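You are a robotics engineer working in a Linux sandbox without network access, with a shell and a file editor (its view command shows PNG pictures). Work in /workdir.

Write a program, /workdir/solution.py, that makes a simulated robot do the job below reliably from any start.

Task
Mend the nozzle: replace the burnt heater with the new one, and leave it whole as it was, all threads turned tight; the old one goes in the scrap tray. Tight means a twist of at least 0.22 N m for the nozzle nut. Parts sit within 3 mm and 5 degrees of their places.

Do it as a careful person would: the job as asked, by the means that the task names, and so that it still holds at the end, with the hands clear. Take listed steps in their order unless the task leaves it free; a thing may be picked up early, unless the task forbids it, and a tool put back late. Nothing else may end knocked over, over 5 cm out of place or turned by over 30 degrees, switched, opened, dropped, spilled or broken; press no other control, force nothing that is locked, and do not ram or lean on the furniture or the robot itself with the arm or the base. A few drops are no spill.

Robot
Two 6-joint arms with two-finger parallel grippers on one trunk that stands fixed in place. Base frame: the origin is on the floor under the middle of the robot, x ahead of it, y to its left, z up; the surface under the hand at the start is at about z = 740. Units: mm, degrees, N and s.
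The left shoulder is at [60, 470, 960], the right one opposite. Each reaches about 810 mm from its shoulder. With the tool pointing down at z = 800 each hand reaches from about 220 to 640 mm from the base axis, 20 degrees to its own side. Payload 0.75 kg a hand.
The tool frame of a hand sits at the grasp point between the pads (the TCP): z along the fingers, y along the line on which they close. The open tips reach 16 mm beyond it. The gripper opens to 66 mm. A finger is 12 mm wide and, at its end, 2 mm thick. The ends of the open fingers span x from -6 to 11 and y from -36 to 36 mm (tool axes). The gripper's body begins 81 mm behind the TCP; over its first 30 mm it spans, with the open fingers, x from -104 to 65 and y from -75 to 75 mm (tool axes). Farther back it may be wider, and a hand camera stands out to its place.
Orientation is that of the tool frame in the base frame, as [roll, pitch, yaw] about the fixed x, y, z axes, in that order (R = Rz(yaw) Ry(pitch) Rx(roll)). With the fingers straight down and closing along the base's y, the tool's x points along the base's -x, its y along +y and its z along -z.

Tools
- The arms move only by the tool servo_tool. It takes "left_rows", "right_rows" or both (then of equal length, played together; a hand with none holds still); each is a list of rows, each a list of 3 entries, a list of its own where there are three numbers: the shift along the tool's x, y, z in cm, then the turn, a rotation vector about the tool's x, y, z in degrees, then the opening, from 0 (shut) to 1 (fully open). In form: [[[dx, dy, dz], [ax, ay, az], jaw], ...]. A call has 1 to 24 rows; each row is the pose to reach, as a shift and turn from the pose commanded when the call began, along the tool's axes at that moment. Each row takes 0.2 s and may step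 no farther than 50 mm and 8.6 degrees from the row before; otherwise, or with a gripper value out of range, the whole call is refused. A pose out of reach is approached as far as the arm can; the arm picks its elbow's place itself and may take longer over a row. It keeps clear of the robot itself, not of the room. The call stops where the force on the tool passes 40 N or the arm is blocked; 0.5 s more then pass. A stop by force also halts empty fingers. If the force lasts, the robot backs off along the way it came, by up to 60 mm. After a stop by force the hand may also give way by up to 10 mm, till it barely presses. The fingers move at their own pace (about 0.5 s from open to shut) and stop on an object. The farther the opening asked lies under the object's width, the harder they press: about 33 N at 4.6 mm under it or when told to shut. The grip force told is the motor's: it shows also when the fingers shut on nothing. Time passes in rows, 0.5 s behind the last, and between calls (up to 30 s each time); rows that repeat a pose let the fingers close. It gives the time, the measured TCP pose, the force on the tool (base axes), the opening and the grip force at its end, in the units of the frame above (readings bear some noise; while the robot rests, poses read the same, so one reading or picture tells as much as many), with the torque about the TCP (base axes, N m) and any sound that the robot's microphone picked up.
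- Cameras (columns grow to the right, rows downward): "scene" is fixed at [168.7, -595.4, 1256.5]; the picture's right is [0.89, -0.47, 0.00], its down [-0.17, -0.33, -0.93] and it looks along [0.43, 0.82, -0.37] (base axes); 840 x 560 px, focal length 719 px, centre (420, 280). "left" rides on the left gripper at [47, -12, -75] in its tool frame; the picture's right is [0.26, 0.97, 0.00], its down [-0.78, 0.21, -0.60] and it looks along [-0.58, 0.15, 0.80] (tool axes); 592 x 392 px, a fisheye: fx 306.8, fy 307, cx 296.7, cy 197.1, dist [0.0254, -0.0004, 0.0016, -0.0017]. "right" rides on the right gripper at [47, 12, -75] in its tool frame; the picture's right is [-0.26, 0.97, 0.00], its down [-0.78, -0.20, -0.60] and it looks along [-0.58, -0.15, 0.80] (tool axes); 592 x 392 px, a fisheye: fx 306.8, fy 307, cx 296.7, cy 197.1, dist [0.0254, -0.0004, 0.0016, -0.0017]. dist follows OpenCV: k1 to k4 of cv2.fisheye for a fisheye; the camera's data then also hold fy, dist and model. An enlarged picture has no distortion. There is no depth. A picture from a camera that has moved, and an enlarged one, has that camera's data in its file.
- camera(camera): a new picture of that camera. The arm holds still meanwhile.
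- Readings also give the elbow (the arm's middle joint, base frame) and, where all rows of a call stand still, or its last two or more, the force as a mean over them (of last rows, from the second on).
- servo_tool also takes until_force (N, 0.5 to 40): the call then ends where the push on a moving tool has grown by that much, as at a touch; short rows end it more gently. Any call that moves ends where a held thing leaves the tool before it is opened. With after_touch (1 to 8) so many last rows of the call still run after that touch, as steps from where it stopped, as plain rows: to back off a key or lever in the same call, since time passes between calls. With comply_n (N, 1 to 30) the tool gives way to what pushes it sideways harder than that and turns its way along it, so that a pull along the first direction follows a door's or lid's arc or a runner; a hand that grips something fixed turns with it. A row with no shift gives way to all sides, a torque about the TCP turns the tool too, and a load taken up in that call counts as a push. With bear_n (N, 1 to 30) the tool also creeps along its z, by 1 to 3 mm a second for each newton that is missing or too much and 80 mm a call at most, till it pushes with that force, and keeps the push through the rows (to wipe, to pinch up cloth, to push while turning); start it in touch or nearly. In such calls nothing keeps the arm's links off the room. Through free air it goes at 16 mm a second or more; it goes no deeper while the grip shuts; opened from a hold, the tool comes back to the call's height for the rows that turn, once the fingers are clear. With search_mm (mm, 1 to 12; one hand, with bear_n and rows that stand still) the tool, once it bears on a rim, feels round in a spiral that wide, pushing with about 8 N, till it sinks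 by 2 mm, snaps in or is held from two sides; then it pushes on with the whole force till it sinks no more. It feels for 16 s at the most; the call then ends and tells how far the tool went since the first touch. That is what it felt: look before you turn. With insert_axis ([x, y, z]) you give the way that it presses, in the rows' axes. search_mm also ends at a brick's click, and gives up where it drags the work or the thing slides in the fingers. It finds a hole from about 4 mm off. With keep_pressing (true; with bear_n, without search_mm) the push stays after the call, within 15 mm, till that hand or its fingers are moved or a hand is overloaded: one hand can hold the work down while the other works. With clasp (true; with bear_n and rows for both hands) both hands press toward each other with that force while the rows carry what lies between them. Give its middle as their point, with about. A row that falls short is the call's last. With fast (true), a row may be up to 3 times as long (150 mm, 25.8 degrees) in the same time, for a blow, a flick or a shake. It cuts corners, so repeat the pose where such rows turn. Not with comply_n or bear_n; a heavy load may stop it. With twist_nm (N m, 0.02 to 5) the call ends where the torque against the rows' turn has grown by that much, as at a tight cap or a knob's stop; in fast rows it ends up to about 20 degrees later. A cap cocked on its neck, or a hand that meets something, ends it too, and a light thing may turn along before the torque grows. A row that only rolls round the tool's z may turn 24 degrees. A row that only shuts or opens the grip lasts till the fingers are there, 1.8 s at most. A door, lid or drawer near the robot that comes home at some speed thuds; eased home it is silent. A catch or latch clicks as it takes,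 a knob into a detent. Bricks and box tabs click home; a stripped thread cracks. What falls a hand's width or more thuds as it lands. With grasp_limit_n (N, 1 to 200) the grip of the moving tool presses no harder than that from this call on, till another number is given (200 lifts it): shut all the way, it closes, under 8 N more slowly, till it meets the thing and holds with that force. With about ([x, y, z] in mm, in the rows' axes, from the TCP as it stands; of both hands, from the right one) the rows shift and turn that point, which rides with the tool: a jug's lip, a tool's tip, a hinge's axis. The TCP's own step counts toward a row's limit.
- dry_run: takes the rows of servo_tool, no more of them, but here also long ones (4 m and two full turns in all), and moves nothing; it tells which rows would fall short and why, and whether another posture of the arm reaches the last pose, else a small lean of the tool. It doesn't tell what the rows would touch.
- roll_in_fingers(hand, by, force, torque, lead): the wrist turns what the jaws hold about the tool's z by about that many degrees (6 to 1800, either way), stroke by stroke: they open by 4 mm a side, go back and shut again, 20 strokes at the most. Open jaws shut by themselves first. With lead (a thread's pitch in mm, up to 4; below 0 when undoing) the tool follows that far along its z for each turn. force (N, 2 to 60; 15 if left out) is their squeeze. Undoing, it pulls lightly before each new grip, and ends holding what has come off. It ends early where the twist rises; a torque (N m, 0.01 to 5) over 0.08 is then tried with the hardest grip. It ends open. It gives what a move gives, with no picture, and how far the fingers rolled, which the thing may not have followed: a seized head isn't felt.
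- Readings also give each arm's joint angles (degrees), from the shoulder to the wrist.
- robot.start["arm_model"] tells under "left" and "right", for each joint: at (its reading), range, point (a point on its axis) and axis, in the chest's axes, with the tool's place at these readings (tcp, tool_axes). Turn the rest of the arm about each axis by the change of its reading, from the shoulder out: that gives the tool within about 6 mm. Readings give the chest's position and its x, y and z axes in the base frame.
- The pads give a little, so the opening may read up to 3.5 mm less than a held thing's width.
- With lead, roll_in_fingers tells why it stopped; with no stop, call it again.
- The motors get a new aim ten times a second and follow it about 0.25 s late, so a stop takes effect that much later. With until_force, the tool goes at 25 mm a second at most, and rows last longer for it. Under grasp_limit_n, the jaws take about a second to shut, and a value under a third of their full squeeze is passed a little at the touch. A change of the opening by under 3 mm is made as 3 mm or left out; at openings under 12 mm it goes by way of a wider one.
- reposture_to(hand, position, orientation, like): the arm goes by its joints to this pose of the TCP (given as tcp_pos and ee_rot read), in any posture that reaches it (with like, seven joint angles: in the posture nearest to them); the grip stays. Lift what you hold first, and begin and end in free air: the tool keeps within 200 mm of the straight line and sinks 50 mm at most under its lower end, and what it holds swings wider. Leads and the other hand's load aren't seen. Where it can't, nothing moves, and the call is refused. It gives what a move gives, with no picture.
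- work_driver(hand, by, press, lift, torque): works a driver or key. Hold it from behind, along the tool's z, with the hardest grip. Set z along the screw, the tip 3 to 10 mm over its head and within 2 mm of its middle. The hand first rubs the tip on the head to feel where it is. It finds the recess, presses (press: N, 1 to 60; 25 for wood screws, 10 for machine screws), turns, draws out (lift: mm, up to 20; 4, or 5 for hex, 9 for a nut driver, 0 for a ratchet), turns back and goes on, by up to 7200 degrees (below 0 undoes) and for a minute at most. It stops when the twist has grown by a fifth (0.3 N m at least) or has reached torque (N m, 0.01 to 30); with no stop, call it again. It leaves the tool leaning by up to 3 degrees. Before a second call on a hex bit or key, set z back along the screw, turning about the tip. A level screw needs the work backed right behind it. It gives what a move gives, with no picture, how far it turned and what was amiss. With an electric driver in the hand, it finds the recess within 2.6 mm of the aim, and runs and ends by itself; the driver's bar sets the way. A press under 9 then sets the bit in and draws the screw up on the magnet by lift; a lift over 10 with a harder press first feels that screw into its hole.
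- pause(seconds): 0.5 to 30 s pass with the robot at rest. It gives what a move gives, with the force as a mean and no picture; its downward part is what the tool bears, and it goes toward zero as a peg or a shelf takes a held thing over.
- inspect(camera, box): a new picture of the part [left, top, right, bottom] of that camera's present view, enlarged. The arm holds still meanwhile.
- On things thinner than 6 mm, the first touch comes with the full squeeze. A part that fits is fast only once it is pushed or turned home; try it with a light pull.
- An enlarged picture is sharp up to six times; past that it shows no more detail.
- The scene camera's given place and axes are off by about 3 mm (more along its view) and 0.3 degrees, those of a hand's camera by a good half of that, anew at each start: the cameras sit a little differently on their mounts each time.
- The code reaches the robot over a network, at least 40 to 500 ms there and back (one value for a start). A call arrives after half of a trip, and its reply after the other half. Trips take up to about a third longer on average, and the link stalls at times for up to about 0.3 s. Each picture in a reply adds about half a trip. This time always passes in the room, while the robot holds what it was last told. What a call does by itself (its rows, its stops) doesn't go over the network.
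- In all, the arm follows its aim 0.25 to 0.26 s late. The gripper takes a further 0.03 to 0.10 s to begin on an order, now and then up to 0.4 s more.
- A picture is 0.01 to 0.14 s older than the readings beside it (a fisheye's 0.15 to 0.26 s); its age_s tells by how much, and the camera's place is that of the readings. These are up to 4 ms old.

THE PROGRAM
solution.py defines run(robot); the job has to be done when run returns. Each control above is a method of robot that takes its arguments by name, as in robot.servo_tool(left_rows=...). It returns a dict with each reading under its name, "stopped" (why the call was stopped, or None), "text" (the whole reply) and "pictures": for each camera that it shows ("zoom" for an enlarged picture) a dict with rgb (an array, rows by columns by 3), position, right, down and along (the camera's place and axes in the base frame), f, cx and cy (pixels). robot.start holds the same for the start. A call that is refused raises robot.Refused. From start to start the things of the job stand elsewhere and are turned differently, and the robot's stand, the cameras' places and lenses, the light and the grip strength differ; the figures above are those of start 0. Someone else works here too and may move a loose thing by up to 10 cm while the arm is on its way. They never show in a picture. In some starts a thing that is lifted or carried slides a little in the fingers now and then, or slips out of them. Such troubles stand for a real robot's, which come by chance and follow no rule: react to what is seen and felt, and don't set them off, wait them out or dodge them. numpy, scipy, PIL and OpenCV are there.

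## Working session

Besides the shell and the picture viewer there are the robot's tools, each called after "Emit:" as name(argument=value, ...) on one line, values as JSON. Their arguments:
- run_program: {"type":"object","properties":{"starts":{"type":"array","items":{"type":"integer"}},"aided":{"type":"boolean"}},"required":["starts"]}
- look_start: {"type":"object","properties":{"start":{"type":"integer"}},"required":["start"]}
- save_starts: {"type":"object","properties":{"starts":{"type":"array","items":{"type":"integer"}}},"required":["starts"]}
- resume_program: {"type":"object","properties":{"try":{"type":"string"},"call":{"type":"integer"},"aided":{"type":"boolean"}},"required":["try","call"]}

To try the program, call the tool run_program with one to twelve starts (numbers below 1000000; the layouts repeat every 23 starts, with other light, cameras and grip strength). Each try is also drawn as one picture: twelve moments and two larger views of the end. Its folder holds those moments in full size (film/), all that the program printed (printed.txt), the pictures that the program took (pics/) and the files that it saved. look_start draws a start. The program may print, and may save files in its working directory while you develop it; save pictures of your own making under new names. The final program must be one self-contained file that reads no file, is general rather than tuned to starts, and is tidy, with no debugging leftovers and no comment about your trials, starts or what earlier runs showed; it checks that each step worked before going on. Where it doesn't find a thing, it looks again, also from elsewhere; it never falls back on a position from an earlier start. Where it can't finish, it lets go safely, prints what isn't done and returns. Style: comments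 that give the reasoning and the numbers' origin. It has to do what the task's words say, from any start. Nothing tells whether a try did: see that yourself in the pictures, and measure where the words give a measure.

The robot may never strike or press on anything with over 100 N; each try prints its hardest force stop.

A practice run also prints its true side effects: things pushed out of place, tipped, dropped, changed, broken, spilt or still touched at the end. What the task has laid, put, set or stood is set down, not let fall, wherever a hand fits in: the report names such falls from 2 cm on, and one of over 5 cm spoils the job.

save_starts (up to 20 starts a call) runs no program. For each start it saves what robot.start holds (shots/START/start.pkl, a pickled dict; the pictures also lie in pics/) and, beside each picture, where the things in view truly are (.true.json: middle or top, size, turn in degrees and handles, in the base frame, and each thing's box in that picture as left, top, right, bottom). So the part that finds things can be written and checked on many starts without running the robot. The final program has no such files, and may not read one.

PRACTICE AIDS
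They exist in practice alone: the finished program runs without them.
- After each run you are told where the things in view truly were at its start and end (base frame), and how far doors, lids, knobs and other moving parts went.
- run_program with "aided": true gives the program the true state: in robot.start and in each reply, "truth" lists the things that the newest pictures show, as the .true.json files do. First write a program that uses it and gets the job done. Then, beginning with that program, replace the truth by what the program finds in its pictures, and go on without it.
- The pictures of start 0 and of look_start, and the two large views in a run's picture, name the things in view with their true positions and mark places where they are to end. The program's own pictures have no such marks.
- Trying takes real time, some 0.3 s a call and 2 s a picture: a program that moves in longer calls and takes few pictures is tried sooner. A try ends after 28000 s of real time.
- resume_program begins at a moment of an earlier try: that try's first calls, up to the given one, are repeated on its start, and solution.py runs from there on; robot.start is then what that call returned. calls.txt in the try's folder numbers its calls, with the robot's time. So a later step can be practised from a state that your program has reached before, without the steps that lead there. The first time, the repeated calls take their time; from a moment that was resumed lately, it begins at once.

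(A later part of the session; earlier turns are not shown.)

Emit:
resume_program(try="033_start280", call=195)

```text
start 280: the program ran to its end; ended at 2303 s after 600 calls; force stops 0; side effects: none; picture: runs/036_start280/film.png
truly, at the start (base frame, mm): insulating ring middle [490.0, 200.0, 787.0], turned -90.0 degrees; new heater middle [616.0, 153.0, 771.0], turned 48.0 degrees; cover tube middle [490.0, 200.0, 825.0], turned -90.0 degrees; copper tip middle [490.0, 200.0, 877.0], turned -90.0 degrees; nozzle nut middle [490.0, 200.0, 872.0], turned -90.0 degrees; scrap top [560.0, -40.0, 744.0], turned -90.0 degrees; geared core middle [360.0, 580.0, 780.0], turned -81.0 degrees; scrap tray middle [560.0, -40.0, 757.0], turned -90.0 degrees
truly, at the end (base frame, mm): insulating ring middle [490.0, 200.0, 787.0], turned -90.0 degrees; new heater middle [616.0, 153.0, 771.0], turned 48.0 degrees; cover tube middle [214.0, 0.0, 759.0], turned -156.0 degrees; copper tip middle [490.0, 200.0, 877.0], turned -90.0 degrees; nozzle nut middle [295.0, 234.0, 753.0], turned -79.0 degrees; burnt heater middle [490.0, 200.0, 823.0], turned -90.0 degrees; scrap top [560.0, -40.0, 744.0], turned -90.0 degrees
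s)).
Trying again, since the right arm did not get there (right hand out of reach, approached as far as the arm can: row 15 (row 15: the arm would meet the robot's body; short by 3.0 mm and 0.0 degrees)).
Trying again, since the right arm did not get there (right hand out of reach, approached as far as the arm can: row 16 (row 16: the arm would meet the robot's body; short by 5.0 mm and 0.0 degrees)).
Trying again, since the right arm did not get there (right hand out of reach, approached as far as the arm can: row 16 (row 16: the arm would meet the robot's body; short by 5.0 mm and 0.0 degrees)).
Trying again, since the right arm did not get there (right hand out of reach, approached as far as the arm can: row 16 (row 16: the arm would meet the robot's body; short by 5.0 mm and 0.0 degrees)).
Trying again, since the right arm did not get there (right hand out of reach, approached as far as the arm can: row 14 (row 14: the arm would meet the robot's body; short by 3.0 mm and 0.0 degrees)).
Trying again, since the right arm did not get there (right hand out of reach, approached as far as the arm can: row 16 (row 16: the arm would meet the robot's body; short by 5.0 mm and 0.0 degrees)).
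Trying again, since the right arm did not get there (right hand out of reach, approached as far as the arm can: row 16 (row 16: the arm would meet the robot's body; short by 5.0 mm and 0.0 degrees)).
Trying again, since the right arm did not get there (right hand out of reach, approached as far as the arm can: row 16 (row 16: the arm would meet the robot's body; short by 5.0 mm and 0.0 degrees)).
Trying again, since the right arm did not get there (right hand out of reach, approached as far as the arm can: row 14 (row 14: the arm would meet the robot's body; short by 3.0 mm and 0.0 degrees)).
Trying again, since the right arm did not get there (right hand out of reach, approached as far as the arm can: row 16 (row 16: the arm would meet the robot's body; short by 5.0 mm and 0.0 degrees)).
Trying again, since the right arm did not get there (right hand out of reach, approached as far as the arm can: row 16 (row 16: the arm would meet the robot's body; short by 5.0 mm and 0.0 degrees)).
Trying again, since the right arm did not get there (right hand out of reach, approached as far as the arm can: row 16 (row 16: the arm would meet the robot's body; short by 5.0 mm and 0.0 degrees)).
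Stopped, since the cover tube could not be brought to its place. Not done: take the cover off.
```

```bash
cd /workdir; grep -v "fit f" runs/036_start280/log.txt | cut -c1-250 | head -90; head -5 runs/036_start280/printed.txt
```

```text
[527s #2]   follow travel<rest 2 at [ 200.1  205.2 1080.1] miss [ 0.38  0.53 -0.2 ] way [ 1  1 -1 -1  1  1] lag [ 0.17  0.08 -0.88  0.02  0.28  0.14]
[557s #17]   follow stand_off<view_nozzle 16 at [426.1 240.5 955.4] miss [ 0.65 -0.33 -0.4 ] way [ 1  1  1  1 -1  0] lag [ 0.1   0.04 -0.15  0.01 -0.04 -0.19]
[557s #19]   corrected by [-2.2   2.79  0.01] [-0.13  1.36 -2.4 ] error [-2.2   2.79  0.01] [-0.13  1.36 -2.4 ]
[571s #20]   follow stand_off<look_down 14 at [ 242.38  284.12 1040.61] miss [-0.48 -0.66 -0.61] way [-1 -1  1 -1  1 -1] lag [-0.27 -1.52  0.11  0.    0.32 -0.22]
[594s #33]   follow travel<stand_off 4 at [ 260.35  256.91 1039.91] miss [-0.05 -0.71  0.09] way [-1  1 -1  1  1  0] lag [-0.28 -0.06 -0.81  0.16  0.28 -0.15]
[599s #35]   follow stand_off<look_down 8 at [ 361.9   285.03 1040.21] miss [ 0.47  0.96 -0.21] way [ 1  1 -1  1  1  0] lag [ 0.4  -0.05 -0.88 -0.12  0.24 -0.02]
[638s #50]   follow rest<use 13 at [ 200.66  205.34 1080.41] miss [ 0.24 -0.03 -0.51] way [-1 -1  1  1 -1  0] lag [-0.02 -1.6   0.15 -0.07 -0.31  0.24]
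[642s #52]   follow stand_off<view_nozzle 12 at [329.2 -49.8 955.7] miss [ 0.91 -0.37 -0.7 ] way [-1  1  1  1 -1  0] lag [-0.04 -0.04 -0.01 -0.25 -0.35  0.25]
[642s #54]   corrected by [-7.6  -3.87  2.43] [ 3.45  1.08 -1.94] error [-7.6  -3.87  2.43] [ 3.45  1.08 -1.94]
[661s #56]   follow stand_off<look_down 43 at [259.87 -11.61 980.73] miss [-0.11  0.69 -0.73] way [ 1  1 -1 -1  1 -1] lag [ 0.17 -0.32 -0.7   0.02  0.16 -0.32]
[682s #60]   follow roll_out<bring 65 at [216.95 -14.04 866.13] miss [-0.02  0.67 -0.1 ] way [-1  1  1  1 -1 -1] lag [ 0.   -0.36  0.08  0.06 -0.26  0.01]
[682s #61] NOTE roll out [204.14 -19.26 752.48] [-0.46  0.89 -0.01] [196.76 -23.1  786.48]
[691s #63]   follow settle<roll_out 14 at [197.82 -23.79 797.83] miss [ 0.35  1.23 -1.35] way [ 1  1  1  1 -1 -1] lag [ 0.31 -0.14 -0.1   0.03 -0.21 -0.21]
[693s #64] TEXT ["right hand out of reach, approached as far as the arm can: row 5 (row 5: the arm would meet the robot's body; short by 4.0 mm and 0.0 degrees)"]
[695s #65]   follow roll_out<bring 7 at [213.84 -25.94 847.83] miss [ 3.14 -1.95 14.14] way [-1 -1 -1 -1  1  1] lag [-0.25 -3.94 -1.34 -0.18  0.93  0.22]
[698s #66] NOTE TROUBLE the right arm did not get there (right hand out of reach, approached as far as the arm can: row 5 (row 5: the arm would meet the robot's body; short by 4.0 mm and 0.0 degrees))
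[714s #70]   follow stand_off<look_down 65 at [260.11 -60.23 980.53] miss [ 0.69  0.46 -0.53] way [-1 -1  1 -1 -1 -1] lag [-0.   -2.22 -0.3  -0.08  0.06 -0.14]
[749s #85]   follow stand_off<look_down 5 at [251.04  -7.9  981.43] miss [-0.07 -0.65 -1.43] way [ 1  1  1  1 -1  1] lag [ 0.01 -0.26  0.09  0.19 -0.2  -0.1 ]
[769s #89]   follow roll_out<bring 64 at [216.85 -14.44 868.53] miss [-0.    0.58 -1.08] way [-1  1  1  1 -1 -1] lag [-0.05 -0.2   0.    0.15 -0.22 -0.11]
[769s #90] NOTE roll out [204.18 -19.02 752.49] [-0.46  0.89 -0.01] [196.76 -22.88 786.49]
[778s #92]   follow settle<roll_out 15 at [197.04 -23.19 796.53] miss [ 0.22  0.36 -0.04] way [ 1  1  1  1 -1 -1] lag [ 0.21 -0.25 -0.17 -0.01  0.04  0.06]
[779s #93] TEXT ["right hand out of reach, approached as far as the arm can: row 5 (row 5: the arm would meet the robot's body; short by 5.0 mm and 0.0 degrees)"]
[782s #94]   follow roll_out<bring 7 at [213.94 -24.74 848.63] miss [ 2.29 -1.43 12.9 ] way [-1 -1 -1 -1  1  1] lag [-0.25 -3.85 -1.21 -0.05  0.93  0.43]
[784s #95] NOTE TROUBLE the right arm did not get there (right hand out of reach, approached as far as the arm can: row 5 (row 5: the arm would meet the robot's body; short by 5.0 mm and 0.0 degrees))
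[801s #99]   follow stand_off<look_down 65 at [259.46 -79.33 981.23] miss [ 0.52 -0.35 -1.23] way [-1 -1  1 -1 -1 -1] lag [-0.15 -2.19 -0.12  0.03 -0.04 -0.3 ]
[836s #114]   follow stand_off<look_down 7 at [257.91 -11.21 979.43] miss [ 0.3  -0.11  0.57] way [ 1  1  1  1 -1  1] lag [ 0.08 -0.27 -0.28  0.2   0.06  0.1 ]
[857s #118]   follow roll_out<bring 64 at [217.05 -13.34 868.73] miss [-0.14  0.74 -1.5 ] way [-1  1  1  1 -1 -1] lag [ 0.04 -0.12 -0.07 -0.02 -0.13  0.11]
[857s #119] NOTE roll out [204.44 -18.54 752.54] [-0.46  0.89 -0.  ] [196.76 -22.5  786.54]
[866s #121]   follow settle<roll_out 15 at [197.44 -22.09 797.73] miss [-0.59  0.54 -1.19] way [ 1  1  1  1 -1 -1] lag [ 0.19 -0.24  0.08  0.11 -0.16 -0.15]
[868s #122] TEXT ["right hand out of reach, approached as far as the arm can: row 5 (row 5: the arm would meet the robot's body; short by 5.0 mm and 0.0 degrees)"]
[871s #123]   follow roll_out<bring 7 at [214.14 -24.44 849.43] miss [ 2.63 -1.6  12.74] way [-1 -1 -1 -1  1  1] lag [-0.26 -3.89 -1.11 -0.06  0.69  0.23]
[873s #124] NOTE TROUBLE the right arm did not get there (right hand out of reach, approached as far as the arm can: row 5 (row 5: the arm would meet the robot's body; short by 5.0 mm and 0.0 degrees))
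[889s #128]   follow stand_off<look_down 65 at [250.44  -7.9  979.43] miss [ 0.15 -0.76  0.57] way [ 1 -1  1 -1 -1 -1] lag [ 0.1  -2.42 -0.23 -0.16  0.1  -0.12]
[918s #141]   follow travel<stand_off 3 at [259.9  -36.32 981.13] miss [-0.06 -0.14 -1.13] way [-1 -1  1  0  1 -1] lag [-0.11 -2.7   0.53 -0.03 -0.32 -0.25]
[938s #145]   follow roll_out<bring 65 at [215.88 -12.33 861.83] miss [ 0.47 -0.34 -0.87] way [ 1  1  1  1 -1 -1] lag [ 0.03 -0.07 -0.27  0.17  0.   -0.17]
[938s #146] NOTE roll out [204.12 -18.43 752.51] [-0.46  0.89 -0.01] [196.77 -22.24 786.51]
[946s #148]   follow settle<roll_out 14 at [197.63 -22.49 797.03] miss [-0.01  0.91 -0.53] way [ 1  1  1  1 -1 -1] lag [ 0.24 -0.2  -0.13  0.07  0.02 -0.17]
[948s #149] TEXT ["right hand out of reach, approached as far as the arm can: row 5 (row 5: the arm would meet the robot's body; short by 4.0 mm and 0.0 degrees)"]
[950s #150]   follow roll_out<bring 7 at [214.04 -25.34 848.23] miss [ 3.42 -1.2  13.77] way [-1 -1 -1 -1  1  1] lag [-0.19 -3.96 -1.22 -0.08  0.69  0.53]
[952s #151] NOTE TROUBLE the right arm did not get there (right hand out of reach, approached as far as the arm can: row 5 (row 5: the arm would meet the robot's body; short by 4.0 mm and 0.0 degrees))
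[969s #155]   follow stand_off<look_down 65 at [240.33  -4.08 979.53] miss [ 0.36 -0.24  0.47] way [ 1 -1  1 -1 -1 -1] lag [ 0.1  -2.37 -0.23 -0.02  0.05 -0.39]
[1001s #169]   follow stand_off<look_down 5 at [259.89 -23.31 979.83] miss [0.41 0.06 0.17] way [-1  1  1  1 -1 -1] lag [-0.08 -0.23 -0.24  0.02  0.03 -0.19]
[1020s #173]   follow roll_out<bring 65 at [217.05 -13.54 865.13] miss [-0.1   0.76 -0.33] way [-1  1  1  1 -1 -1] lag [ 0.01 -0.22 -0.12  0.06  0.    0.12]
[1020s #174] NOTE roll out [204.47 -18.31 752.59] [-0.46  0.89 -0.01] [196.76 -22.3  786.59]
[1029s #176]   follow settle<roll_out 14 at [197.44 -21.99 797.83] miss [-0.5   0.57 -1.24] way [ 1  1  1  1 -1 -1] lag [ 0.19 -0.22  0.05  0.09 -0.16 -0.21]
[1030s #177] TEXT ["right hand out of reach, approached as far as the arm can: row 5 (row 5: the arm would meet the robot's body; short by 5.0 mm and 0.0 degrees)"]
[1033s #178]   follow roll_out<bring 7 at [213.55 -25.04 849.33] miss [ 2.84 -1.92 12.67] way [-1 -1 -1 -1  1  1] lag [-0.28 -3.96 -0.99 -0.08  0.47  0.4 ]
[1035s #179] NOTE TROUBLE the right arm did not get there (right hand out of reach, approached as far as the arm can: row 5 (row 5: the arm would meet the robot's body; short by 5.0 mm and 0.0 degrees))
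[1052s #183]   follow stand_off<look_down 65 at [260.25 -41.62 980.13] miss [ 0.37  0.46 -0.13] way [-1 -1  1 -1 -1 -1] lag [-0.03 -2.39 -0.08 -0.02 -0.12 -0.37]
[1081s #197]   follow travel<stand_off 4 at [251.62  -9.   980.03] miss [ 0.72 -0.27 -0.03] way [ 1  1 -1  1 -1  1] lag [ 0.03 -0.19 -0.98  0.28 -0.14 -0.26]
[1101s #201]   follow roll_out<bring 64 at [217.15 -13.04 868.13] miss [-0.61  0.7  -0.51] way [-1  1  1  1 -1 -1] lag [-0.02 -0.16 -0.18  0.1   0.21  0.05]
[1101s #202] NOTE roll out [204.64 -18.3  752.52] [-0.46  0.89 -0.01] [196.76 -22.37 785.52]
[1110s #204]   follow settle<roll_out 15 at [197.53 -22.09 796.43] miss [-0.49  0.67 -0.91] way [ 1  1  1  1 -1 -1] lag [ 0.12 -0.37  0.29  0.36 -0.43 -0.36]
[1111s #205] TEXT ["right hand out of reach, approached as far as the arm can: row 5 (row 5: the arm would meet the robot's body; short by 6.0 mm and 0.0 degrees)"]
[1114s #206]   follow roll_out<bring 7 at [213.25 -25.14 848.23] miss [ 4.29 -1.96 13.97] way [-1 -1 -1 -1  1  1] lag [-0.26 -3.77 -1.61 -0.14  0.94  0.22]
[1116s #207] NOTE TROUBLE the right arm did not get there (right hand out of reach, approached as far as the arm can: row 5 (row 5: the arm would meet the robot's body; short by 6.0 mm and 0.0 degrees))
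[1133s #211]   follow stand_off<look_down 65 at [260.08 -87.23 981.53] miss [ 1.13  0.68 -1.53] way [-1 -1  1 -1 -1 -1] lag [-0.08 -2.06 -0.23  0.16 -0.07 -0.36]
[1171s #226]   follow stand_off<look_down 7 at [256.34  -9.9  980.93] miss [-0.28  0.44 -0.93] way [ 1  1  1  1 -1  1] lag [ 0.2  -0.2  -0.12  0.02  0.09  0.25]
[1191s #230]   follow roll_out<bring 64 at [218.03 -14.74 868.23] miss [ 0.54  2.03 -0.25] way [-1  1  1  1 -1 -1] lag [ 0.05 -0.19 -0.16  0.39 -0.1  -0.46]
[1191s #231] NOTE roll out [204.41 -18.1  752.63] [-0.46  0.89 -0.  ] [196.76 -22.07 786.63]
[1200s #233]   follow settle<roll_out 15 at [197.04 -21.99 798.03] miss [-0.16  0.25 -1.4 ] way [ 1  1  1  1 -1 -1] lag [ 0.07 -0.13 -0.06  0.32 -0.09 -0.49]
[1204s #234]   follow roll_out<bring 19 at [242.84   4.22 787.83] miss [-3.66  0.43 -6.2 ] way [-1  1 -1 -1  1 -1] lag [-0.02  0.37 -0.84 -0.27  0.7  -0.08]
[1207s #235]   follow roll_out<bring 7 at [261.45   3.3  859.13] miss [-0.36 -0.49  1.26] way [-1 -1 -1 -1  1  1] lag [-0.14 -2.91 -0.5  -0.06  0.08  0.32]
[1225s #239]   follow stand_off<look_down 65 at [256.83 -10.61 979.43] miss [ 0.18 -0.61  0.57] way [ 1 -1  1 -1 -1 -1] lag [ 0.12 -2.33 -0.39 -0.18  0.27 -0.43]
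[1252s #252]   follow travel<stand_off 2 at [259.07 -27.72 979.53] miss [ 0.55 -0.79  0.47] way [-1 -1  1  0 -1 -1] lag [-0.19 -2.45 -0.22 -0.   -0.02 -0.17]
[1271s #256]   follow roll_out<bring 65 at [216.99  -7.43 862.73] miss [ 0.49  0.83 -0.48] way [-1  1  1  1 -1 -1] lag [ 0.01 -0.27 -0.05  0.07 -0.28  0.12]
[1271s #257] NOTE roll out [204.93 -12.92 753.38] [-0.41  0.91 -0.01] [196.8  -16.53 786.38]
[1280s #259]   follow settle<roll_out 14 at [197.37 -16.68 797.33] miss [-0.02  0.6  -0.95] way [ 1  1  1  1 -1 -1] lag [ 0.12 -0.29  0.12  0.33 -0.35 -0.5 ]
[1282s #260] TEXT ["right hand out of reach, approached as far as the arm can: row 5 (row 5: the arm would meet the robot's body; short by 4.0 mm and 0.0 degrees)"]
[1284s #261]   follow roll_out<bring 7 at [214.36 -19.43 848.83] miss [ 3.07 -1.11 13.67] way [-1 -1 -1 -1  1  1] lag [-0.19 -3.89 -1.3  -0.07  0.85  0.33]
[1286s #262] NOTE TROUBLE the right arm did not get there (right hand out of reach, approached as far as the arm can: row 5 (row 5: the arm would meet the robot's body; short by 4.0 mm and 0.0 degrees))
[1303s #266]   follow stand_off<look_down 65 at [236.99  -3.17 979.63] miss [ 0.71 -0.31  0.37] way [ 1 -1  1 -1 -1 -1] lag [ 0.11 -2.56  0.03 -0.09 -0.38 -0.2 ]
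[1339s #281]   follow stand_off<look_down 5 at [259.14 -17.81 980.93] miss [ 0.42 -0.77 -0.93] way [-1  1  1  1 -1 -1] lag [-0.16 -0.15 -0.18  0.   -0.05 -0.18]
[1359s #285]   follow roll_out<bring 65 at [217.19  -6.83 854.53] miss [-0.11  1.04  0.08] way [-1  1  1  1 -1 -1] lag [-0.01 -0.44  0.17  0.19 -0.33 -0.13]
[1359s #286] NOTE roll out [217.29  -7.23 753.33] [-0.41  0.91 -0.  ] [196.61 -16.5  769.33]
[1367s #288] TEXT ["right hand out of reach, approached as far as the arm can: row 15 (row 15: the arm would meet the robot's body; short by 3.0 mm and 0.0 degrees)"]
[1369s #289]   follow roll_out<bring 7 at [215.55 -18.94 845.33] miss [ 4.29 -0.8  13.17] way [-1 -1 -1 -1  1  1] lag [-0.13 -3.73 -1.49 -0.1   0.74  0.41]
[1371s #290] NOTE TROUBLE the right arm did not get there (right hand out of reach, approached as far as the arm can: row 15 (row 15: the arm would meet the robot's body; short by 3.0 mm and 0.0 degrees))
[1388s #294]   follow stand_off<look_down 65 at [258.39 -12.71 979.73] miss [ 1.49 -0.78  0.27] way [ 1 -1  1 -1 -1 -1] lag [ 0.01 -2.39 -0.26  0.04 -0.27 -0.25]
[1420s #308]   follow travel<stand_off 2 at [250.05  -8.3  980.83] miss [ 0.67  0.49 -0.83] way [ 1 -1  1  1 -1  1] lag [ 0.2  -2.36 -0.13  0.07 -0.15  0.25]
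[1440s #312]   follow roll_out<bring 65 at [217.18  -7.13 854.53] miss [ 0.1   1.12 -0.66] way [-1  1  1  1 -1 -1] lag [-0.05 -0.31  0.09  0.28 -0.33 -0.19]
[1440s #313] NOTE roll out [217.41  -7.03 753.53] [-0.41  0.91 -0.  ] [196.61 -16.38 769.53]
[1448s #315] TEXT ["right hand out of reach, approached as far as the arm can: row 16 (row 16: the arm would meet the robot's body; short by 5.0 mm and 0.0 degrees)"]
[1451s #316]   follow roll_out<bring 7 at [214.76 -19.44 845.93] miss [ 3.9  -1.64 11.91] way [-1 -1 -1 -1  1  1] lag [-0.26 -3.8  -1.1  -0.01  0.29  0.1 ]
[1453s #317] NOTE TROUBLE the right arm did not get there (right hand out of reach, approached as far as the arm can: row 16 (row 16: the arm would meet the robot's body; short by 5.0 mm and 0.0 degrees))
[1470s #321]   follow stand_off<look_down 65 at [259.97 -77.43 981.03] miss [ 0.38  0.16 -1.03] way [-1 -1  1 -1 -1 -1] lag [-0.08 -2.15 -0.21 -0.02  0.12 -0.01]
[1499s #334]   follow stand_off<look_down 6 at [249.76  -8.   980.93] miss [ 0.51 -0.35 -0.93] way [ 1  1  1  1 -1  1] lag [ 0.09 -0.03 -0.26  0.09  0.04 -0.11]
[1519s #338]   follow roll_out<bring 65 at [217.09  -6.53 855.53] miss [-0.51  0.81 -0.5 ] way [-1  1  1  1 -1 -1] lag [-0.09 -0.45  0.31  0.29 -0.42 -0.15]
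[1519s #339] NOTE roll out [217.36  -7.09 753.28] [-0.41  0.91 -0.  ] [196.61 -16.4  769.28]
[1527s #341] TEXT ["right hand out of reach, approached as far as the arm can: row 16 (row 16: the arm would meet the robot's body; short by 5.0 mm and 0.0 degrees)"]
Trying again, since the right arm did not get there (right hand out of reach, approached as far as the arm can: row 5 (row 5: the arm would meet the robot's body; short by 4.0 mm and 0.0 degrees)).
Trying again, since the right arm did not get there (right hand out of reach, approached as far as the arm can: row 5 (row 5: the arm would meet the robot's body; short by 5.0 mm and 0.0 degrees)).
Trying again, since the right arm did not get there (right hand out of reach, approached as far as the arm can: row 5 (row 5: the arm would meet the robot's body; short by 5.0 mm and 0.0 degrees)).
Trying again, since the right arm did not get there (right hand out of reach, approached as far as the arm can: row 5 (row 5: the arm would meet the robot's body; short by 4.0 mm and 0.0 degrees)).
Trying again, since the right arm did not get there (right hand out of reach, approached as far as the arm can: row 5 (row 5: the arm would meet the robot's body; short by 5.0 mm and 0.0 degrees)).
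```

View /workdir/runs/036_start280/film.png

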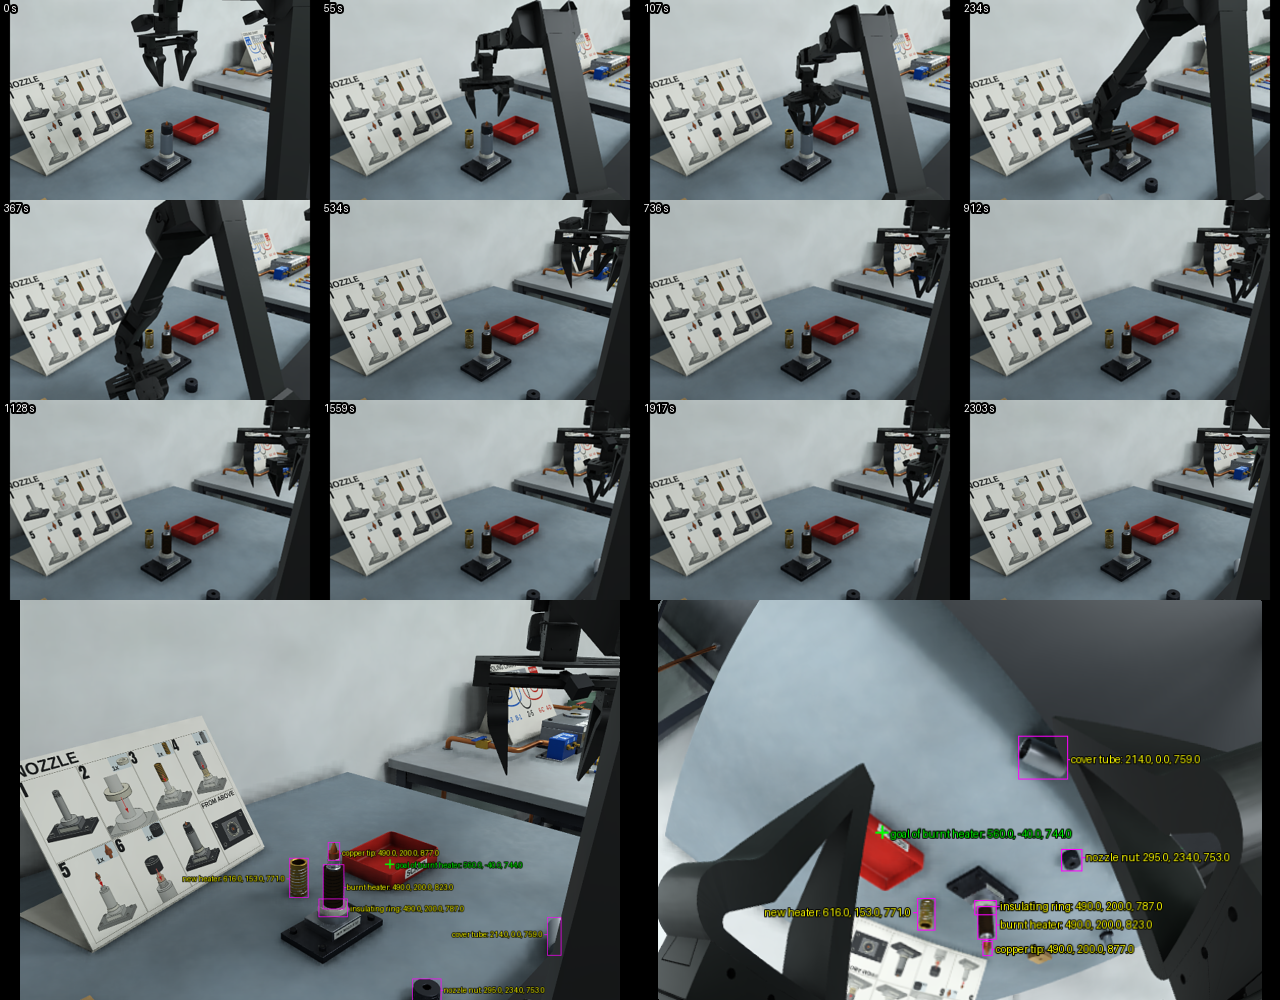

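```bash
cd /workdir; grep -l dry_run dev/*.py; cat dev/e18.py | head -60; cat runs/034_start274/printed.txt | head -40 | cut -c1-300; cat runs/034_start274/log.txt | head -30 | cut -c1-400
```

```text
dev/e11.py
dev/e17.py
dev/e18.py
import re
def _run(robot):
    job = Job(robot); arm = job.arm = job.arms[0]; job.base = Pose([490, 200, TABLE]); job.stack.pop(NUT)
    job.travel(Pose((340, 150, 950), hand_turn(-50, 0)))
    def probe(R, y, z, jaw):
        xs = np.arange(280, 165, -5.0)
        poses = [Pose([300, y, z + 100], R)] + [Pose([x, y, z], R) for x in xs]
        rows = [[((arm.command.inverse() @ p).p / 10).tolist(), rotvec((arm.command.inverse() @ p).R).tolist(), jaw] for p in poses]
        try: text = robot.dry_run(left_rows=rows)['text']
        except robot.Refused as e: return 'refused ' + str(e)[:60]
        m = re.search(r'\(row (\d+): ([^;]*); short by ([\d.]+) mm and ([\d.]+)', text)
        if not m: return 'all' if 'short' not in text else text[:150]
        k = int(m.group(1)); return f"{poses[k-1].p[0] + float(m.group(3)):.0f}" + ('' if 'body' in m.group(2) and k > 2 else f'({k} {m.group(2)[-25:]})')
    for heading in (180, -135, -90):
        for tilt in (0, 15, 30, 45):
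            if tilt == 0 and heading != 180: continue
            for roll in (0, 90, 180, -90):
                R = hand_turn(heading, tilt) @ turn(Z, roll)
                print(heading, tilt, roll, arm.joints(Pose([200, 122, 760], R)).round(), [probe(R, 122, z, jaw) for z in (760, 790) for jaw in (0, 0.65)])
    job.rest()
def run(robot):
    _run(_Spy(_Resumed(robot))); log('END')
180 0 0 [-68.  39. 104.   0.  38. 112.] ['205', '205', '201', '201']
180 0 90 [ -68.   39.  104.    0.   38. -158.] ['253', '253', '237', '237']
180 0 180 [-68.  39. 104.   0.  38. -68.] ['237', '237', '204', '204']
180 0 -90 [-68.  39. 104.   0.  38.  22.] ['253', '253', '237', '237']
180 15 0 [-61.  43.  98. -18.  48. 132.] ['191', '191', '189', '189']
180 15 90 [ -61.   43.   98.  -18.   48. -138.] ['225', '225', '224', '224']
180 15 180 [-61.  43.  98. -18.  48. -48.] ['193', '193', '192', '192']
180 15 -90 [-61.  43.  98. -18.  48.  42.] ['224', '224', '224', '224']
180 30 0 [-55.  49.  91. -28.  61. 143.] ['184', '184', '189', '189']
180 30 90 [ -55.   49.   91.  -28.   61. -127.] ['215', '215', '217', '217']
180 30 180 [-55.  49.  91. -28.  61. -37.] ['187', '187', '195', '195']
180 30 -90 [-55.  49.  91. -28.  61.  53.] ['216', '216', '218', '218']
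180 45 0 [-51.  56.  84. -35.  75. 149.] ['181', '181', '191', '191']
180 45 90 [ -51.   56.   84.  -35.   75. -121.] ['215', '215', '215', '215']
180 45 180 [-51.  56.  84. -35.  75. -31.] ['186', '186', '197', '197']
180 45 -90 [-51.  56.  84. -35.  75.  59.] ['215', '215', '215', '215']
-135 15 0 [-60.  38. 108. -27.  33.  97.] ['229', '229', '227', '227']
-135 15 90 [ -60.   38.  108.  -27.   33. -173.] ['305(1 nd (1 is at the shoulder))', '305(1 nd (1 is at the shoulder))', '303(1 nd (1 is at the shoulder))', '303(1 nd (1 is at the shoulder))']
-135 15 180 [-60.  38. 108. -27.  33. -83.] ['229', '229', '227', '227']
-135 15 -90 [-60.  38. 108. -27.  33.   7.] ['230', '230', '223', '223']
-135 30 0 [-53.  40. 110. -53.  38. 127.] ['219', '219', '219', '219']
-135 30 90 [ -53.   40.  110.  -53.   38. -143.] ['317(1 nd (1 is at the shoulder))', '317(1 nd (1 is at the shoulder))', '312(1 nd (1 is at the shoulder))', '312(1 nd (1 is at the shoulder))']
-135 30 180 [-53.  40. 110. -53.  38. -53.] ['221', '221', '218', '218']
-135 30 -90 [-53.  40. 110. -53.  38.  37.] ['217', '217', '213', '213']
-135 45 0 [-46.  46. 109. -68.  50. 147.] ['212', '212', '213', '213']
-135 45 90 [ -46.   46.  109.  -68.   50. -123.] ['327(1 nd (1 is at the shoulder))', '327(1 nd (1 is at the shoulder))', '319(1 nd (1 is at the shoulder))', '319(1 nd (1 is at the shoulder))']
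-135 45 180 [-46.  46. 109. -68.  50. -33.] ['213', '213', '216', '216']
-135 45 -90 [-46.  46. 109. -68.  50.  57.] ['211', '211', '211', '211']
-90 15 0 [-65.  35. 115. -21.  18.  44.] ['253', '253', '238', '238']
-90 15 90 [-65.  35. 115. -21.  18. 134.] ['205', '205', '204', '204']
-90 15 180 [ -65.   35.  115.  -21.   18. -136.] ['253', '253', '237', '237']
-90 15 -90 [-65.  35. 115. -21.  18. -46.] ['236', '236', '205', '205']
-90 30 0 [ -61.   35.  124. -109.   15.  135.] ['253', '253', '239', '239']
-90 30 90 [ -61.   35.  124. -109.   15. -135.] ['346(2 nd (1 is at the shoulder))', '346(2 nd (1 is at the shoulder))', '315(2 nd (1 is at the shoulder))', '315(2 nd (1 is at the shoulder))']
-90 30 180 [ -61.   35.  124. -109.   15.  -45.] ['253', '253', '238', '238']
-90 30 -90 [ -61.   35.  124. -109.   15.   45.] ['241', '241', '205', '205']
-90 45 0 [ -56.   39.  130. -138.   37.  170.] ['254', '254', '253', '253']
-90 45 90 [ -56.   39.  130. -138.   37. -100.] ['317(1 nd (1 is at the shoulder))', '317(1 nd (1 is at the shoulder))', '310(1 nd (1 is at the shoulder))', '310(1 nd (1 is at the shoulder))']
-90 45 180 [ -56.   39.  130. -138.   37.  -10.] ['253', '253', '254', '254']
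-90 45 -90 [ -56.   39.  130. -138.   37.   80.] ['244', '244', '207', '207']
[230s #2]   follow _run<run 8 at [341.3 150.3 950.9] miss [-0.63 -1.18 -0.9 ] way [-1  1  1 -1 -1  1] lag [-0.3  -0.28  0.33  0.02 -0.36 -0.03]
[230s #3] TEXT ["left hand would fall short: row 18, 19, 20, 21, 22, 23, 24 (row 18: the arm would meet the robot's body; short by 5.0 mm and 0.0 degrees; no clear posture reaches the last pose from here)"]
[230s #4] TEXT ["left hand would fall short: row 18, 19, 20, 21, 22, 23, 24 (row 18: the arm would meet the robot's body; short by 5.0 mm and 0.0 degrees; no clear posture reaches the last pose from here)"]
[230s #5] TEXT ["left hand would fall short: row 19, 20, 21, 22, 23, 24 (row 19: the arm would meet the robot's body; short by 6.0 mm and 0.0 degrees; no clear posture reaches the last pose from here)"]
[230s #6] TEXT ["left hand would fall short: row 19, 20, 21, 22, 23, 24 (row 19: the arm would meet the robot's body; short by 6.0 mm and 0.0 degrees; no clear posture reaches the last pose from here)"]
[230s #7] TEXT ["left hand would fall short: row 9, 10, 11, 12, 13, 14, 15, 16, 17, 18, 19, 20, 21, 22, 23, 24 (row 9: the arm would meet the robot's body; short by 8.0 mm and 0.0 degrees; no clear posture reaches the last pose from here)"]
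[230s #8] TEXT ["left hand would fall short: row 9, 10, 11, 12, 13, 14, 15, 16, 17, 18, 19, 20, 21, 22, 23, 24 (row 9: the arm would meet the robot's body; short by 8.0 mm and 0.0 degrees; no clear posture reaches the last pose from here)"]
[230s #9] TEXT ["left hand would fall short: row 12, 13, 14, 15, 16, 17, 18, 19, 20, 21, 22, 23, 24 (row 12: the arm would meet the robot's body; short by 7.0 mm and 0.0 degrees; no clear posture reaches the last pose from here)"]
[230s #10] TEXT ["left hand would fall short: row 12, 13, 14, 15, 16, 17, 18, 19, 20, 21, 22, 23, 24 (row 12: the arm would meet the robot's body; short by 7.0 mm and 0.0 degrees; no clear posture reaches the last pose from here)"]
[230s #11] TEXT ["left hand would fall short: row 12, 13, 14, 15, 16, 17, 18, 19, 20, 21, 22, 23, 24 (row 12: the arm would meet the robot's body; short by 7.0 mm and 0.0 degrees; no clear posture reaches the last pose from here)"]
[230s #12] TEXT ["left hand would fall short: row 12, 13, 14, 15, 16, 17, 18, 19, 20, 21, 22, 23, 24 (row 12: the arm would meet the robot's body; short by 7.0 mm and 0.0 degrees; no clear posture reaches the last pose from here)"]
[230s #13] TEXT ["left hand would fall short: row 18, 19, 20, 21, 22, 23, 24 (row 18: the arm would meet the robot's body; short by 4.0 mm and 0.0 degrees; no clear posture reaches the last pose from here)"]
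[230s #14] TEXT ["left hand would fall short: row 18, 19, 20, 21, 22, 23, 24 (row 18: the arm would meet the robot's body; short by 4.0 mm and 0.0 degrees; no clear posture reaches the last pose from here)"]
[230s #15] TEXT ["left hand would fall short: row 9, 10, 11, 12, 13, 14, 15, 16, 17, 18, 19, 20, 21, 22, 23, 24 (row 9: the arm would meet the robot's body; short by 8.0 mm and 0.0 degrees; no clear posture reaches the last pose from here)"]
[230s #16] TEXT ["left hand would fall short: row 9, 10, 11, 12, 13, 14, 15, 16, 17, 18, 19, 20, 21, 22, 23, 24 (row 9: the arm would meet the robot's body; short by 8.0 mm and 0.0 degrees; no clear posture reaches the last pose from here)"]
[230s #17] TEXT ["left hand would fall short: row 12, 13, 14, 15, 16, 17, 18, 19, 20, 21, 22, 23, 24 (row 12: the arm would meet the robot's body; short by 7.0 mm and 0.0 degrees; no clear posture reaches the last pose from here)"]
[230s #18] TEXT ["left hand would fall short: row 12, 13, 14, 15, 16, 17, 18, 19, 20, 21, 22, 23, 24 (row 12: the arm would meet the robot's body; short by 7.0 mm and 0.0 degrees; no clear posture reaches the last pose from here)"]
[230s #19] TEXT ["left hand would fall short: row 21, 22, 23, 24 (row 21: the arm would meet the robot's body; short by 6.0 mm and 0.0 degrees; no clear posture reaches the last pose from here)"]
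[230s #20] TEXT ["left hand would fall short: row 21, 22, 23, 24 (row 21: the arm would meet the robot's body; short by 6.0 mm and 0.0 degrees; no clear posture reaches the last pose from here)"]
[230s #21] TEXT ["left hand would fall short: row 21, 22, 23, 24 (row 21: the arm would meet the robot's body; short by 4.0 mm and 0.0 degrees; no clear posture reaches the last pose from here)"]
[230s #22] TEXT ["left hand would fall short: row 21, 22, 23, 24 (row 21: the arm would meet the robot's body; short by 4.0 mm and 0.0 degrees; no clear posture reaches the last pose from here)"]
[230s #23] TEXT ["left hand would fall short: row 14, 15, 16, 17, 18, 19, 20, 21, 22, 23, 24 (row 14: the arm would meet the robot's body; short by 5.0 mm and 0.0 degrees; no clear posture reaches the last pose from here)"]
[230s #24] TEXT ["left hand would fall short: row 14, 15, 16, 17, 18, 19, 20, 21, 22, 23, 24 (row 14: the arm would meet the robot's body; short by 5.0 mm and 0.0 degrees; no clear posture reaches the last pose from here)"]
[230s #25] TEXT ["left hand would fall short: row 14, 15, 16, 17, 18, 19, 20, 21, 22, 23, 24 (row 14: the arm would meet the robot's body; short by 4.0 mm and 0.0 degrees; no clear posture reaches the last pose from here)"]
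[230s #26] TEXT ["left hand would fall short: row 14, 15, 16, 17, 18, 19, 20, 21, 22, 23, 24 (row 14: the arm would meet the robot's body; short by 4.0 mm and 0.0 degrees; no clear posture reaches the last pose from here)"]
[230s #27] TEXT ["left hand would fall short: row 21, 22, 23, 24 (row 21: the arm would meet the robot's body; short by 8.0 mm and 0.0 degrees; no clear posture reaches the last pose from here)"]
[230s #28] TEXT ["left hand would fall short: row 21, 22, 23, 24 (row 21: the arm would meet the robot's body; short by 8.0 mm and 0.0 degrees; no clear posture reaches the last pose from here)"]
[230s #29] TEXT ["left hand would fall short: row 21, 22, 23, 24 (row 21: the arm would meet the robot's body; short by 7.0 mm and 0.0 degrees; no clear posture reaches the last pose from here)"]
[230s #30] TEXT ["left hand would fall short: row 21, 22, 23, 24 (row 21: the arm would meet the robot's body; short by 7.0 mm and 0.0 degrees; no clear posture reaches the last pose from here)"]
[230s #31] TEXT ["left hand would fall short: row 14, 15, 16, 17, 18, 19, 20, 21, 22, 23, 24 (row 14: the arm would meet the robot's body; short by 4.0 mm and 0.0 degrees; no clear posture reaches the last pose from here)"]
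```

```bash
cd /workdir; cat src/a_geometry.py
```

```text
"""Replace the burnt heater of the hot-runner nozzle.

The nozzle is a stack on a bolted post: ring, heater, cover tube, copper tip, nut.
The tip's collar (17 mm) is slimmer than the thread (20 mm) that heater and cover must
pass anyway, so the tip stays in its seat.  The order is: nut off, cover off, old heater
to the tray, new heater on, cover on, nut on and tight.

The arms are soft and read some millimetres and degrees wrong, while the fits leave about
1 mm.  So every part is measured by fitting its known outline to a picture, the bolted
base serves as the yardstick for the arm, and the joints' friction is offset in each move.

Units: mm, N, N m; angles in degrees unless a name says otherwise.
"""
import collections
import contextlib
import copy
import functools
import itertools

import cv2
import numpy as np
from scipy.spatial import KDTree
from scipy.spatial.transform import Rotation

TABLE = 740.0  # height of the work top, from the robot's description
MIDDLE = np.array([500, 0, TABLE])  # of what the arms can reach
DECK_FRONT = 180.0  # the robot stands on a deck that juts out over the table as far as this
X, Y, Z = np.eye(3)


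class Trouble(Exception):
    """A step did not work; the text says what was seen or felt."""


class Missing(Trouble):
    """No camera shows a thing from anywhere, so that trying again is of no use."""


class Stuck(Trouble):
    """A part does not come off the post at a light pull."""


@contextlib.contextmanager
def another_try():
    """Tell of a trouble and go on to the next round of the loop that this stands in."""
    try:
        yield
    except Missing:
        raise
    except Trouble as trouble:
        print(f"Trying again, since {trouble}.")
        note("TROUBLE", trouble)


# ---------------------------------------------------------------- poses

def turn(axis, degrees):
    """Rotation matrix about a unit axis."""
    return Rotation.from_rotvec(np.radians(degrees) * np.asarray(axis, float)).as_matrix()


def rotvec(matrix):
    """Rotation vector of a matrix, in degrees."""
    return Rotation.from_matrix(matrix).as_rotvec(degrees=True)


def swing(a, b):
    """The smallest rotation that takes unit vector a to unit vector b."""
    normal = np.cross(a, b)
    size = np.linalg.norm(normal)
    if size < 1e-9:
        return np.eye(3) if a @ b > 0 else turn(X, 180)
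    return turn(normal / size, np.degrees(np.arctan2(size, a @ b)))


def bearing(vector):
    """Direction of a vector seen from above."""
    return np.degrees(np.arctan2(vector[1], vector[0]))


def is_by_deck(points):
    """Within 80 mm of the deck the table lies in its shadow, and the open hand has no room to turn."""
    return points[..., 0] < DECK_FRONT + 80


class Pose:
    """A rigid frame: origin p, axes in the columns of R."""

    def __init__(self, p, R=None):
        self.p = np.array(p, float)
        self.R = np.eye(3) if R is None else np.array(R, float)

    def __matmul__(self, other):
        return Pose(self(other.p), self.R @ other.R)

    def __call__(self, points):
        return np.asarray(points, float) @ self.R.T + self.p

    def inverse(self):
        return Pose(-self.R.T @ self.p, self.R.T)

    def shifted(self, step):
        return Pose(self.p + step, self.R)

    def turned(self, rotation, about):
        return Pose(about + rotation @ (self.p - about), rotation @ self.R)

    def towards(self, other, share):
        step = Rotation.from_rotvec(share * rotvec(other.R @ self.R.T), degrees=True)
        return Pose(self.p + share * (other.p - self.p), step.as_matrix() @ self.R)

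    @property
    def axis(self):
        return self.R[:, 2]


# ---------------------------------------------------------------- shapes

class Solid:
    """An upright cylinder (half = radius) or box (half = two half widths) on a shape's axis.

    trust weighs its edges in a fit; colour names the test that its surface should pass.
    """

    def __init__(self, half, low, high, trust=1.0, colour=None):
        self.round = np.isscalar(half)
        self.half = np.array([half, half] if self.round else half, float)
        self.low, self.high, self.trust, self.colour = low, high, trust, colour

    def hides(self, points, eye):
        """Which of the points have this solid between themselves and the eye."""
        skin = 0.15  # points on the solid's own surface must stay visible
        way = eye - points
        way = np.where(np.abs(way) < 1e-9, 1e-9, way)
        first = (np.r_[-self.half, self.low] + skin - points) / way
        last = (np.r_[self.half, self.high] - skin - points) / way
        enter = np.maximum(np.minimum(first, last).max(1), 0)
        leave = np.minimum(np.maximum(first, last).min(1), 1)
        if self.round:
            a = (way[:, :2] ** 2).sum(1)
            b = (points[:, :2] * way[:, :2]).sum(1)
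            c = (points[:, :2] ** 2).sum(1) - (self.half[0] - skin) ** 2
            root = np.sqrt(np.maximum(b * b - a * c, 0))
            enter, leave = np.maximum(enter, (-b - root) / a), np.minimum(leave, (root - b) / a)
        return enter < leave

    def distance(self, points):
        """Distance of points from the solid, negative inside."""
        if self.round:
            sides = [np.hypot(points[:, 0], points[:, 1]) - self.half[0]]
        else:
            sides = list((np.abs(points[:, :2]) - self.half).T)
        gaps = np.array(sides + [np.maximum(self.low - points[:, 2], points[:, 2] - self.high)])
        return np.linalg.norm(np.maximum(gaps, 0), axis=0) + np.minimum(gaps.max(0), 0)

    def hull(self, margin=0.0):
        """Points round the lower rim, then round the upper one, that span the solid."""
        rim = circle_points(1, 0, 0.4)[0][:, :2] if self.round else [(1, 1), (-1, 1), (-1, -1), (1, -1)]
        return np.array([[*(self.half + margin) * xy, z]
                         for z in (self.low - margin, self.high + margin) for xy in rim])

    def edges(self, eye, step):
        """Rims and side outlines as seen from the eye: a list of (points, tangents)."""
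        if not self.round:
            c = self.hull()
            return [line_points(c[k + i], c[k + (i + 1) % 4], step) for k in (0, 4) for i in range(4)]
        radius, away = self.half[0], np.hypot(eye[0], eye[1])
        found = [circle_points(radius, z, step) for z in (self.low, self.high)]
        if away > 1.02 * radius:
            for side in (1, -1):
                foot = radius * turn(Z, bearing(eye) + side * np.degrees(np.arccos(radius / away))) @ X
                found.append(line_points(foot + self.low * Z, foot + self.high * Z, step))
        return found

    def surface(self, eye):
        """The colour of the faces that are turned to the eye, and some points on them."""
        if self.round and abs(eye[2]) > 6 * (np.hypot(eye[0], eye[1]) - self.half[0]):  # seen end on
            return ("flat steel" if self.colour == "steel" else self.colour,
                    circle_points(self.half[0] - 1.5, self.high if eye[2] > 0 else self.low, 8)[0])
        if self.round:
            return self.colour, np.array([self.half[0] * turn(Z, bearing(eye) + a) @ X + z * Z for a in (-45, 0, 45)
                                          for z in np.linspace(self.low, self.high, 6)[1:-1]])
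        return self.colour, np.array([[i * self.half[0], j * self.half[1], self.high]
                                      for i in (-0.8, 0, 0.8) for j in (-0.8, -0.4, 0, 0.4, 0.8)])


def line_points(a, b, step):
    length = np.linalg.norm(b - a)
    count = max(1, int(length / step))
    return a + np.outer((np.arange(count) + 0.5) / count, b - a), np.tile((b - a) / length, (count, 1))


def circle_points(radius, z, step):
    a = np.linspace(0, 2 * np.pi, max(12, int(2 * np.pi * radius / step)), endpoint=False)
    return (np.c_[radius * np.cos(a), radius * np.sin(a), np.full(len(a), z)],
            np.c_[-np.sin(a), np.cos(a), np.zeros(len(a))])


class Shape:
    """Solids on one axis, origin at the foot; rims are further circular edges as (radius, z).

    mouth is the radius of the opening in the top, through which rims in the bore can be seen.
    """

    def __init__(self, name, solids, rims=(), mouth=0.0):
        self.name, self.solids, self.rims, self.mouth = name, solids, rims, mouth
        self.radius = max(s.half.max() for s in solids)
        self.height = max([s.high for s in solids] + [z for _, z in rims])
        self.round = all(s.round for s in solids)

    def hides(self, points, eye):
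        return np.any([s.hides(points, eye) for s in self.solids], axis=0)

    def outline(self, eye, step):
        """Visible edge points with their tangents and weights; all in the shape's frame."""
        pieces = [(p, t, s.trust) for s in self.solids for p, t in s.edges(eye, step)]
        pieces += [(*circle_points(radius, z, step), 1.0) for radius, z in self.rims]
        points = np.concatenate([p for p, _, _ in pieces])
        tangents = np.concatenate([t for _, t, _ in pieces])
        weights = np.concatenate([np.full(len(p), w) for p, _, w in pieces])
        seen = ~self.hides(points, eye)
        if eye[2] > self.height:
            at_top = points + (eye - points) * (self.height - points[:, 2:]) / (eye[2] - points[:, 2:])
            seen |= np.hypot(at_top[:, 0], at_top[:, 1]) < self.mouth
        return points[seen], tangents[seen], weights[seen]

    def swatches(self, eye):
        """(colour, visible surface points) for each solid with a telling colour."""
        patches = [s.surface(eye) for s in self.solids if s.colour]
        return [(colour, points[~self.hides(points, eye)]) for colour, points in patches]


class Tray(Shape):
    """Its long straight edges let a fit slide, so it is also asked that the red ends at each wall."""

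    def swatches(self, eye):
        box, outside = self.solids[0], []
        for out, along in ((X, Y), (-X, Y), (Y, X), (-Y, X)):
            wall = box.half @ np.abs(out[:2])
            height = box.low if eye @ out > wall else box.high  # where the sight line passes clear of the wall
            outside.append(("not red", (wall + 10) * out + np.outer(range(-40, 41, 20), along) + height * Z))
        return super().swatches(eye) + outside


# Sizes are those at which the edges show in enlarged pictures, chamfers and windings included.
HEATER_RIMS = [(12.3, 62), (11.3, 61), (12.3, 0)]
NEW_HEATER = Shape("new heater", [Solid(15.15, 0.5, 62, colour="brass")], HEATER_RIMS, 12.3)
OLD_HEATER = Shape("burnt heater", [Solid(15.15, 0.5, 62, colour="burnt")], HEATER_RIMS, 12.3)
COVER = Shape("cover tube", [Solid(19.1, 0.3, 67, colour="steel")], [(11.2, 67), (19.1, 63.7), (16.1, 0), (17.1, 0)])
NUT = Shape("nozzle nut", [Solid(17.05, 0.3, 24.85, colour="dark")], [(5.8, 25), (17.1, 22), (10.25, 0), (11.5, 0)])
HEATERS = (NEW_HEATER, OLD_HEATER)  # both ends of a heater are alike
TRAY = Tray("scrap tray", [Solid((60, 80), 0, 35, colour="red")])
TRAY_FLOOR = 4.0

# Heights on the nozzle, above the table, measured in pictures like the sizes.
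RING_TOP, POST_TOP, THREAD_TOP, COLLAR_TOP, TIP_TOP = 52.0, 117.0, 131.5, 140.0, 155.0
NUT_SEAT = RING_TOP + COVER.height
PITCH, THREAD_TURNS = 1.5, 4.0  # the nut rises by 6 mm in four turns, and is then free
NUT_FREE = NUT_SEAT + PITCH * THREAD_TURNS
# Plate, block, neck, ring, post, thread and the tip's collar and cone.  The ring has some play
# and the thread shows many edges, so they count for less in a fit.
BASE = [Solid((44.65, 69.7), 0.5, 11.5, colour="dark"), Solid((29.5, 33.9), 11.5, 29.5, 0.5), Solid(25, 29.5, 42, 0.5),
        Solid(22.1, 42, RING_TOP, 0.3), Solid(11, RING_TOP, POST_TOP - 1.5),
        Solid(9.8, POST_TOP - 1.5, THREAD_TOP, 0.3), Solid(8.5, THREAD_TOP, COLLAR_TOP - 0.3),
        Solid(5, COLLAR_TOP - 0.3, 144, 0.2), Solid(2.5, 144, TIP_TOP - 2, 0.0)]


def nozzle_shape(stack, coloured=False):
    """The nozzle with the given parts on it; stack maps each part to the height of its foot.

    Without their colours it still fits when another part has come on top.
    """
    parts = [Solid(s.radius, z, z + s.height, 1.0 if s is NUT else 0.2, s.solids[0].colour if coloured else None)
             for s, z in stack.items()]
    return Shape("nozzle", BASE + parts)


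class Body:
    """A shape at a pose in the room."""

    def __init__(self, shape, pose):
        self.shape, self.pose = shape, pose

    @property
    def middle(self):
        return self.pose(Z * self.shape.height / 2)

    def shifted(self, step):
        return Body(self.shape, self.pose.shifted(step))

    def turned(self, rotation):
        return Body(self.shape, self.pose.turned(rotation, self.middle))

    def flipped(self):
        return self.turned(turn(self.pose.R @ X, 180))

    def distance(self, points):
        local = self.pose.inverse()(points)
        return np.min([s.distance(local) for s in self.shape.solids], axis=0)

    def hulls(self, margin=0.0):
        return [self.pose(s.hull(margin)) for s in self.shape.solids]

    def points(self):
        return np.concatenate(self.hulls())
```

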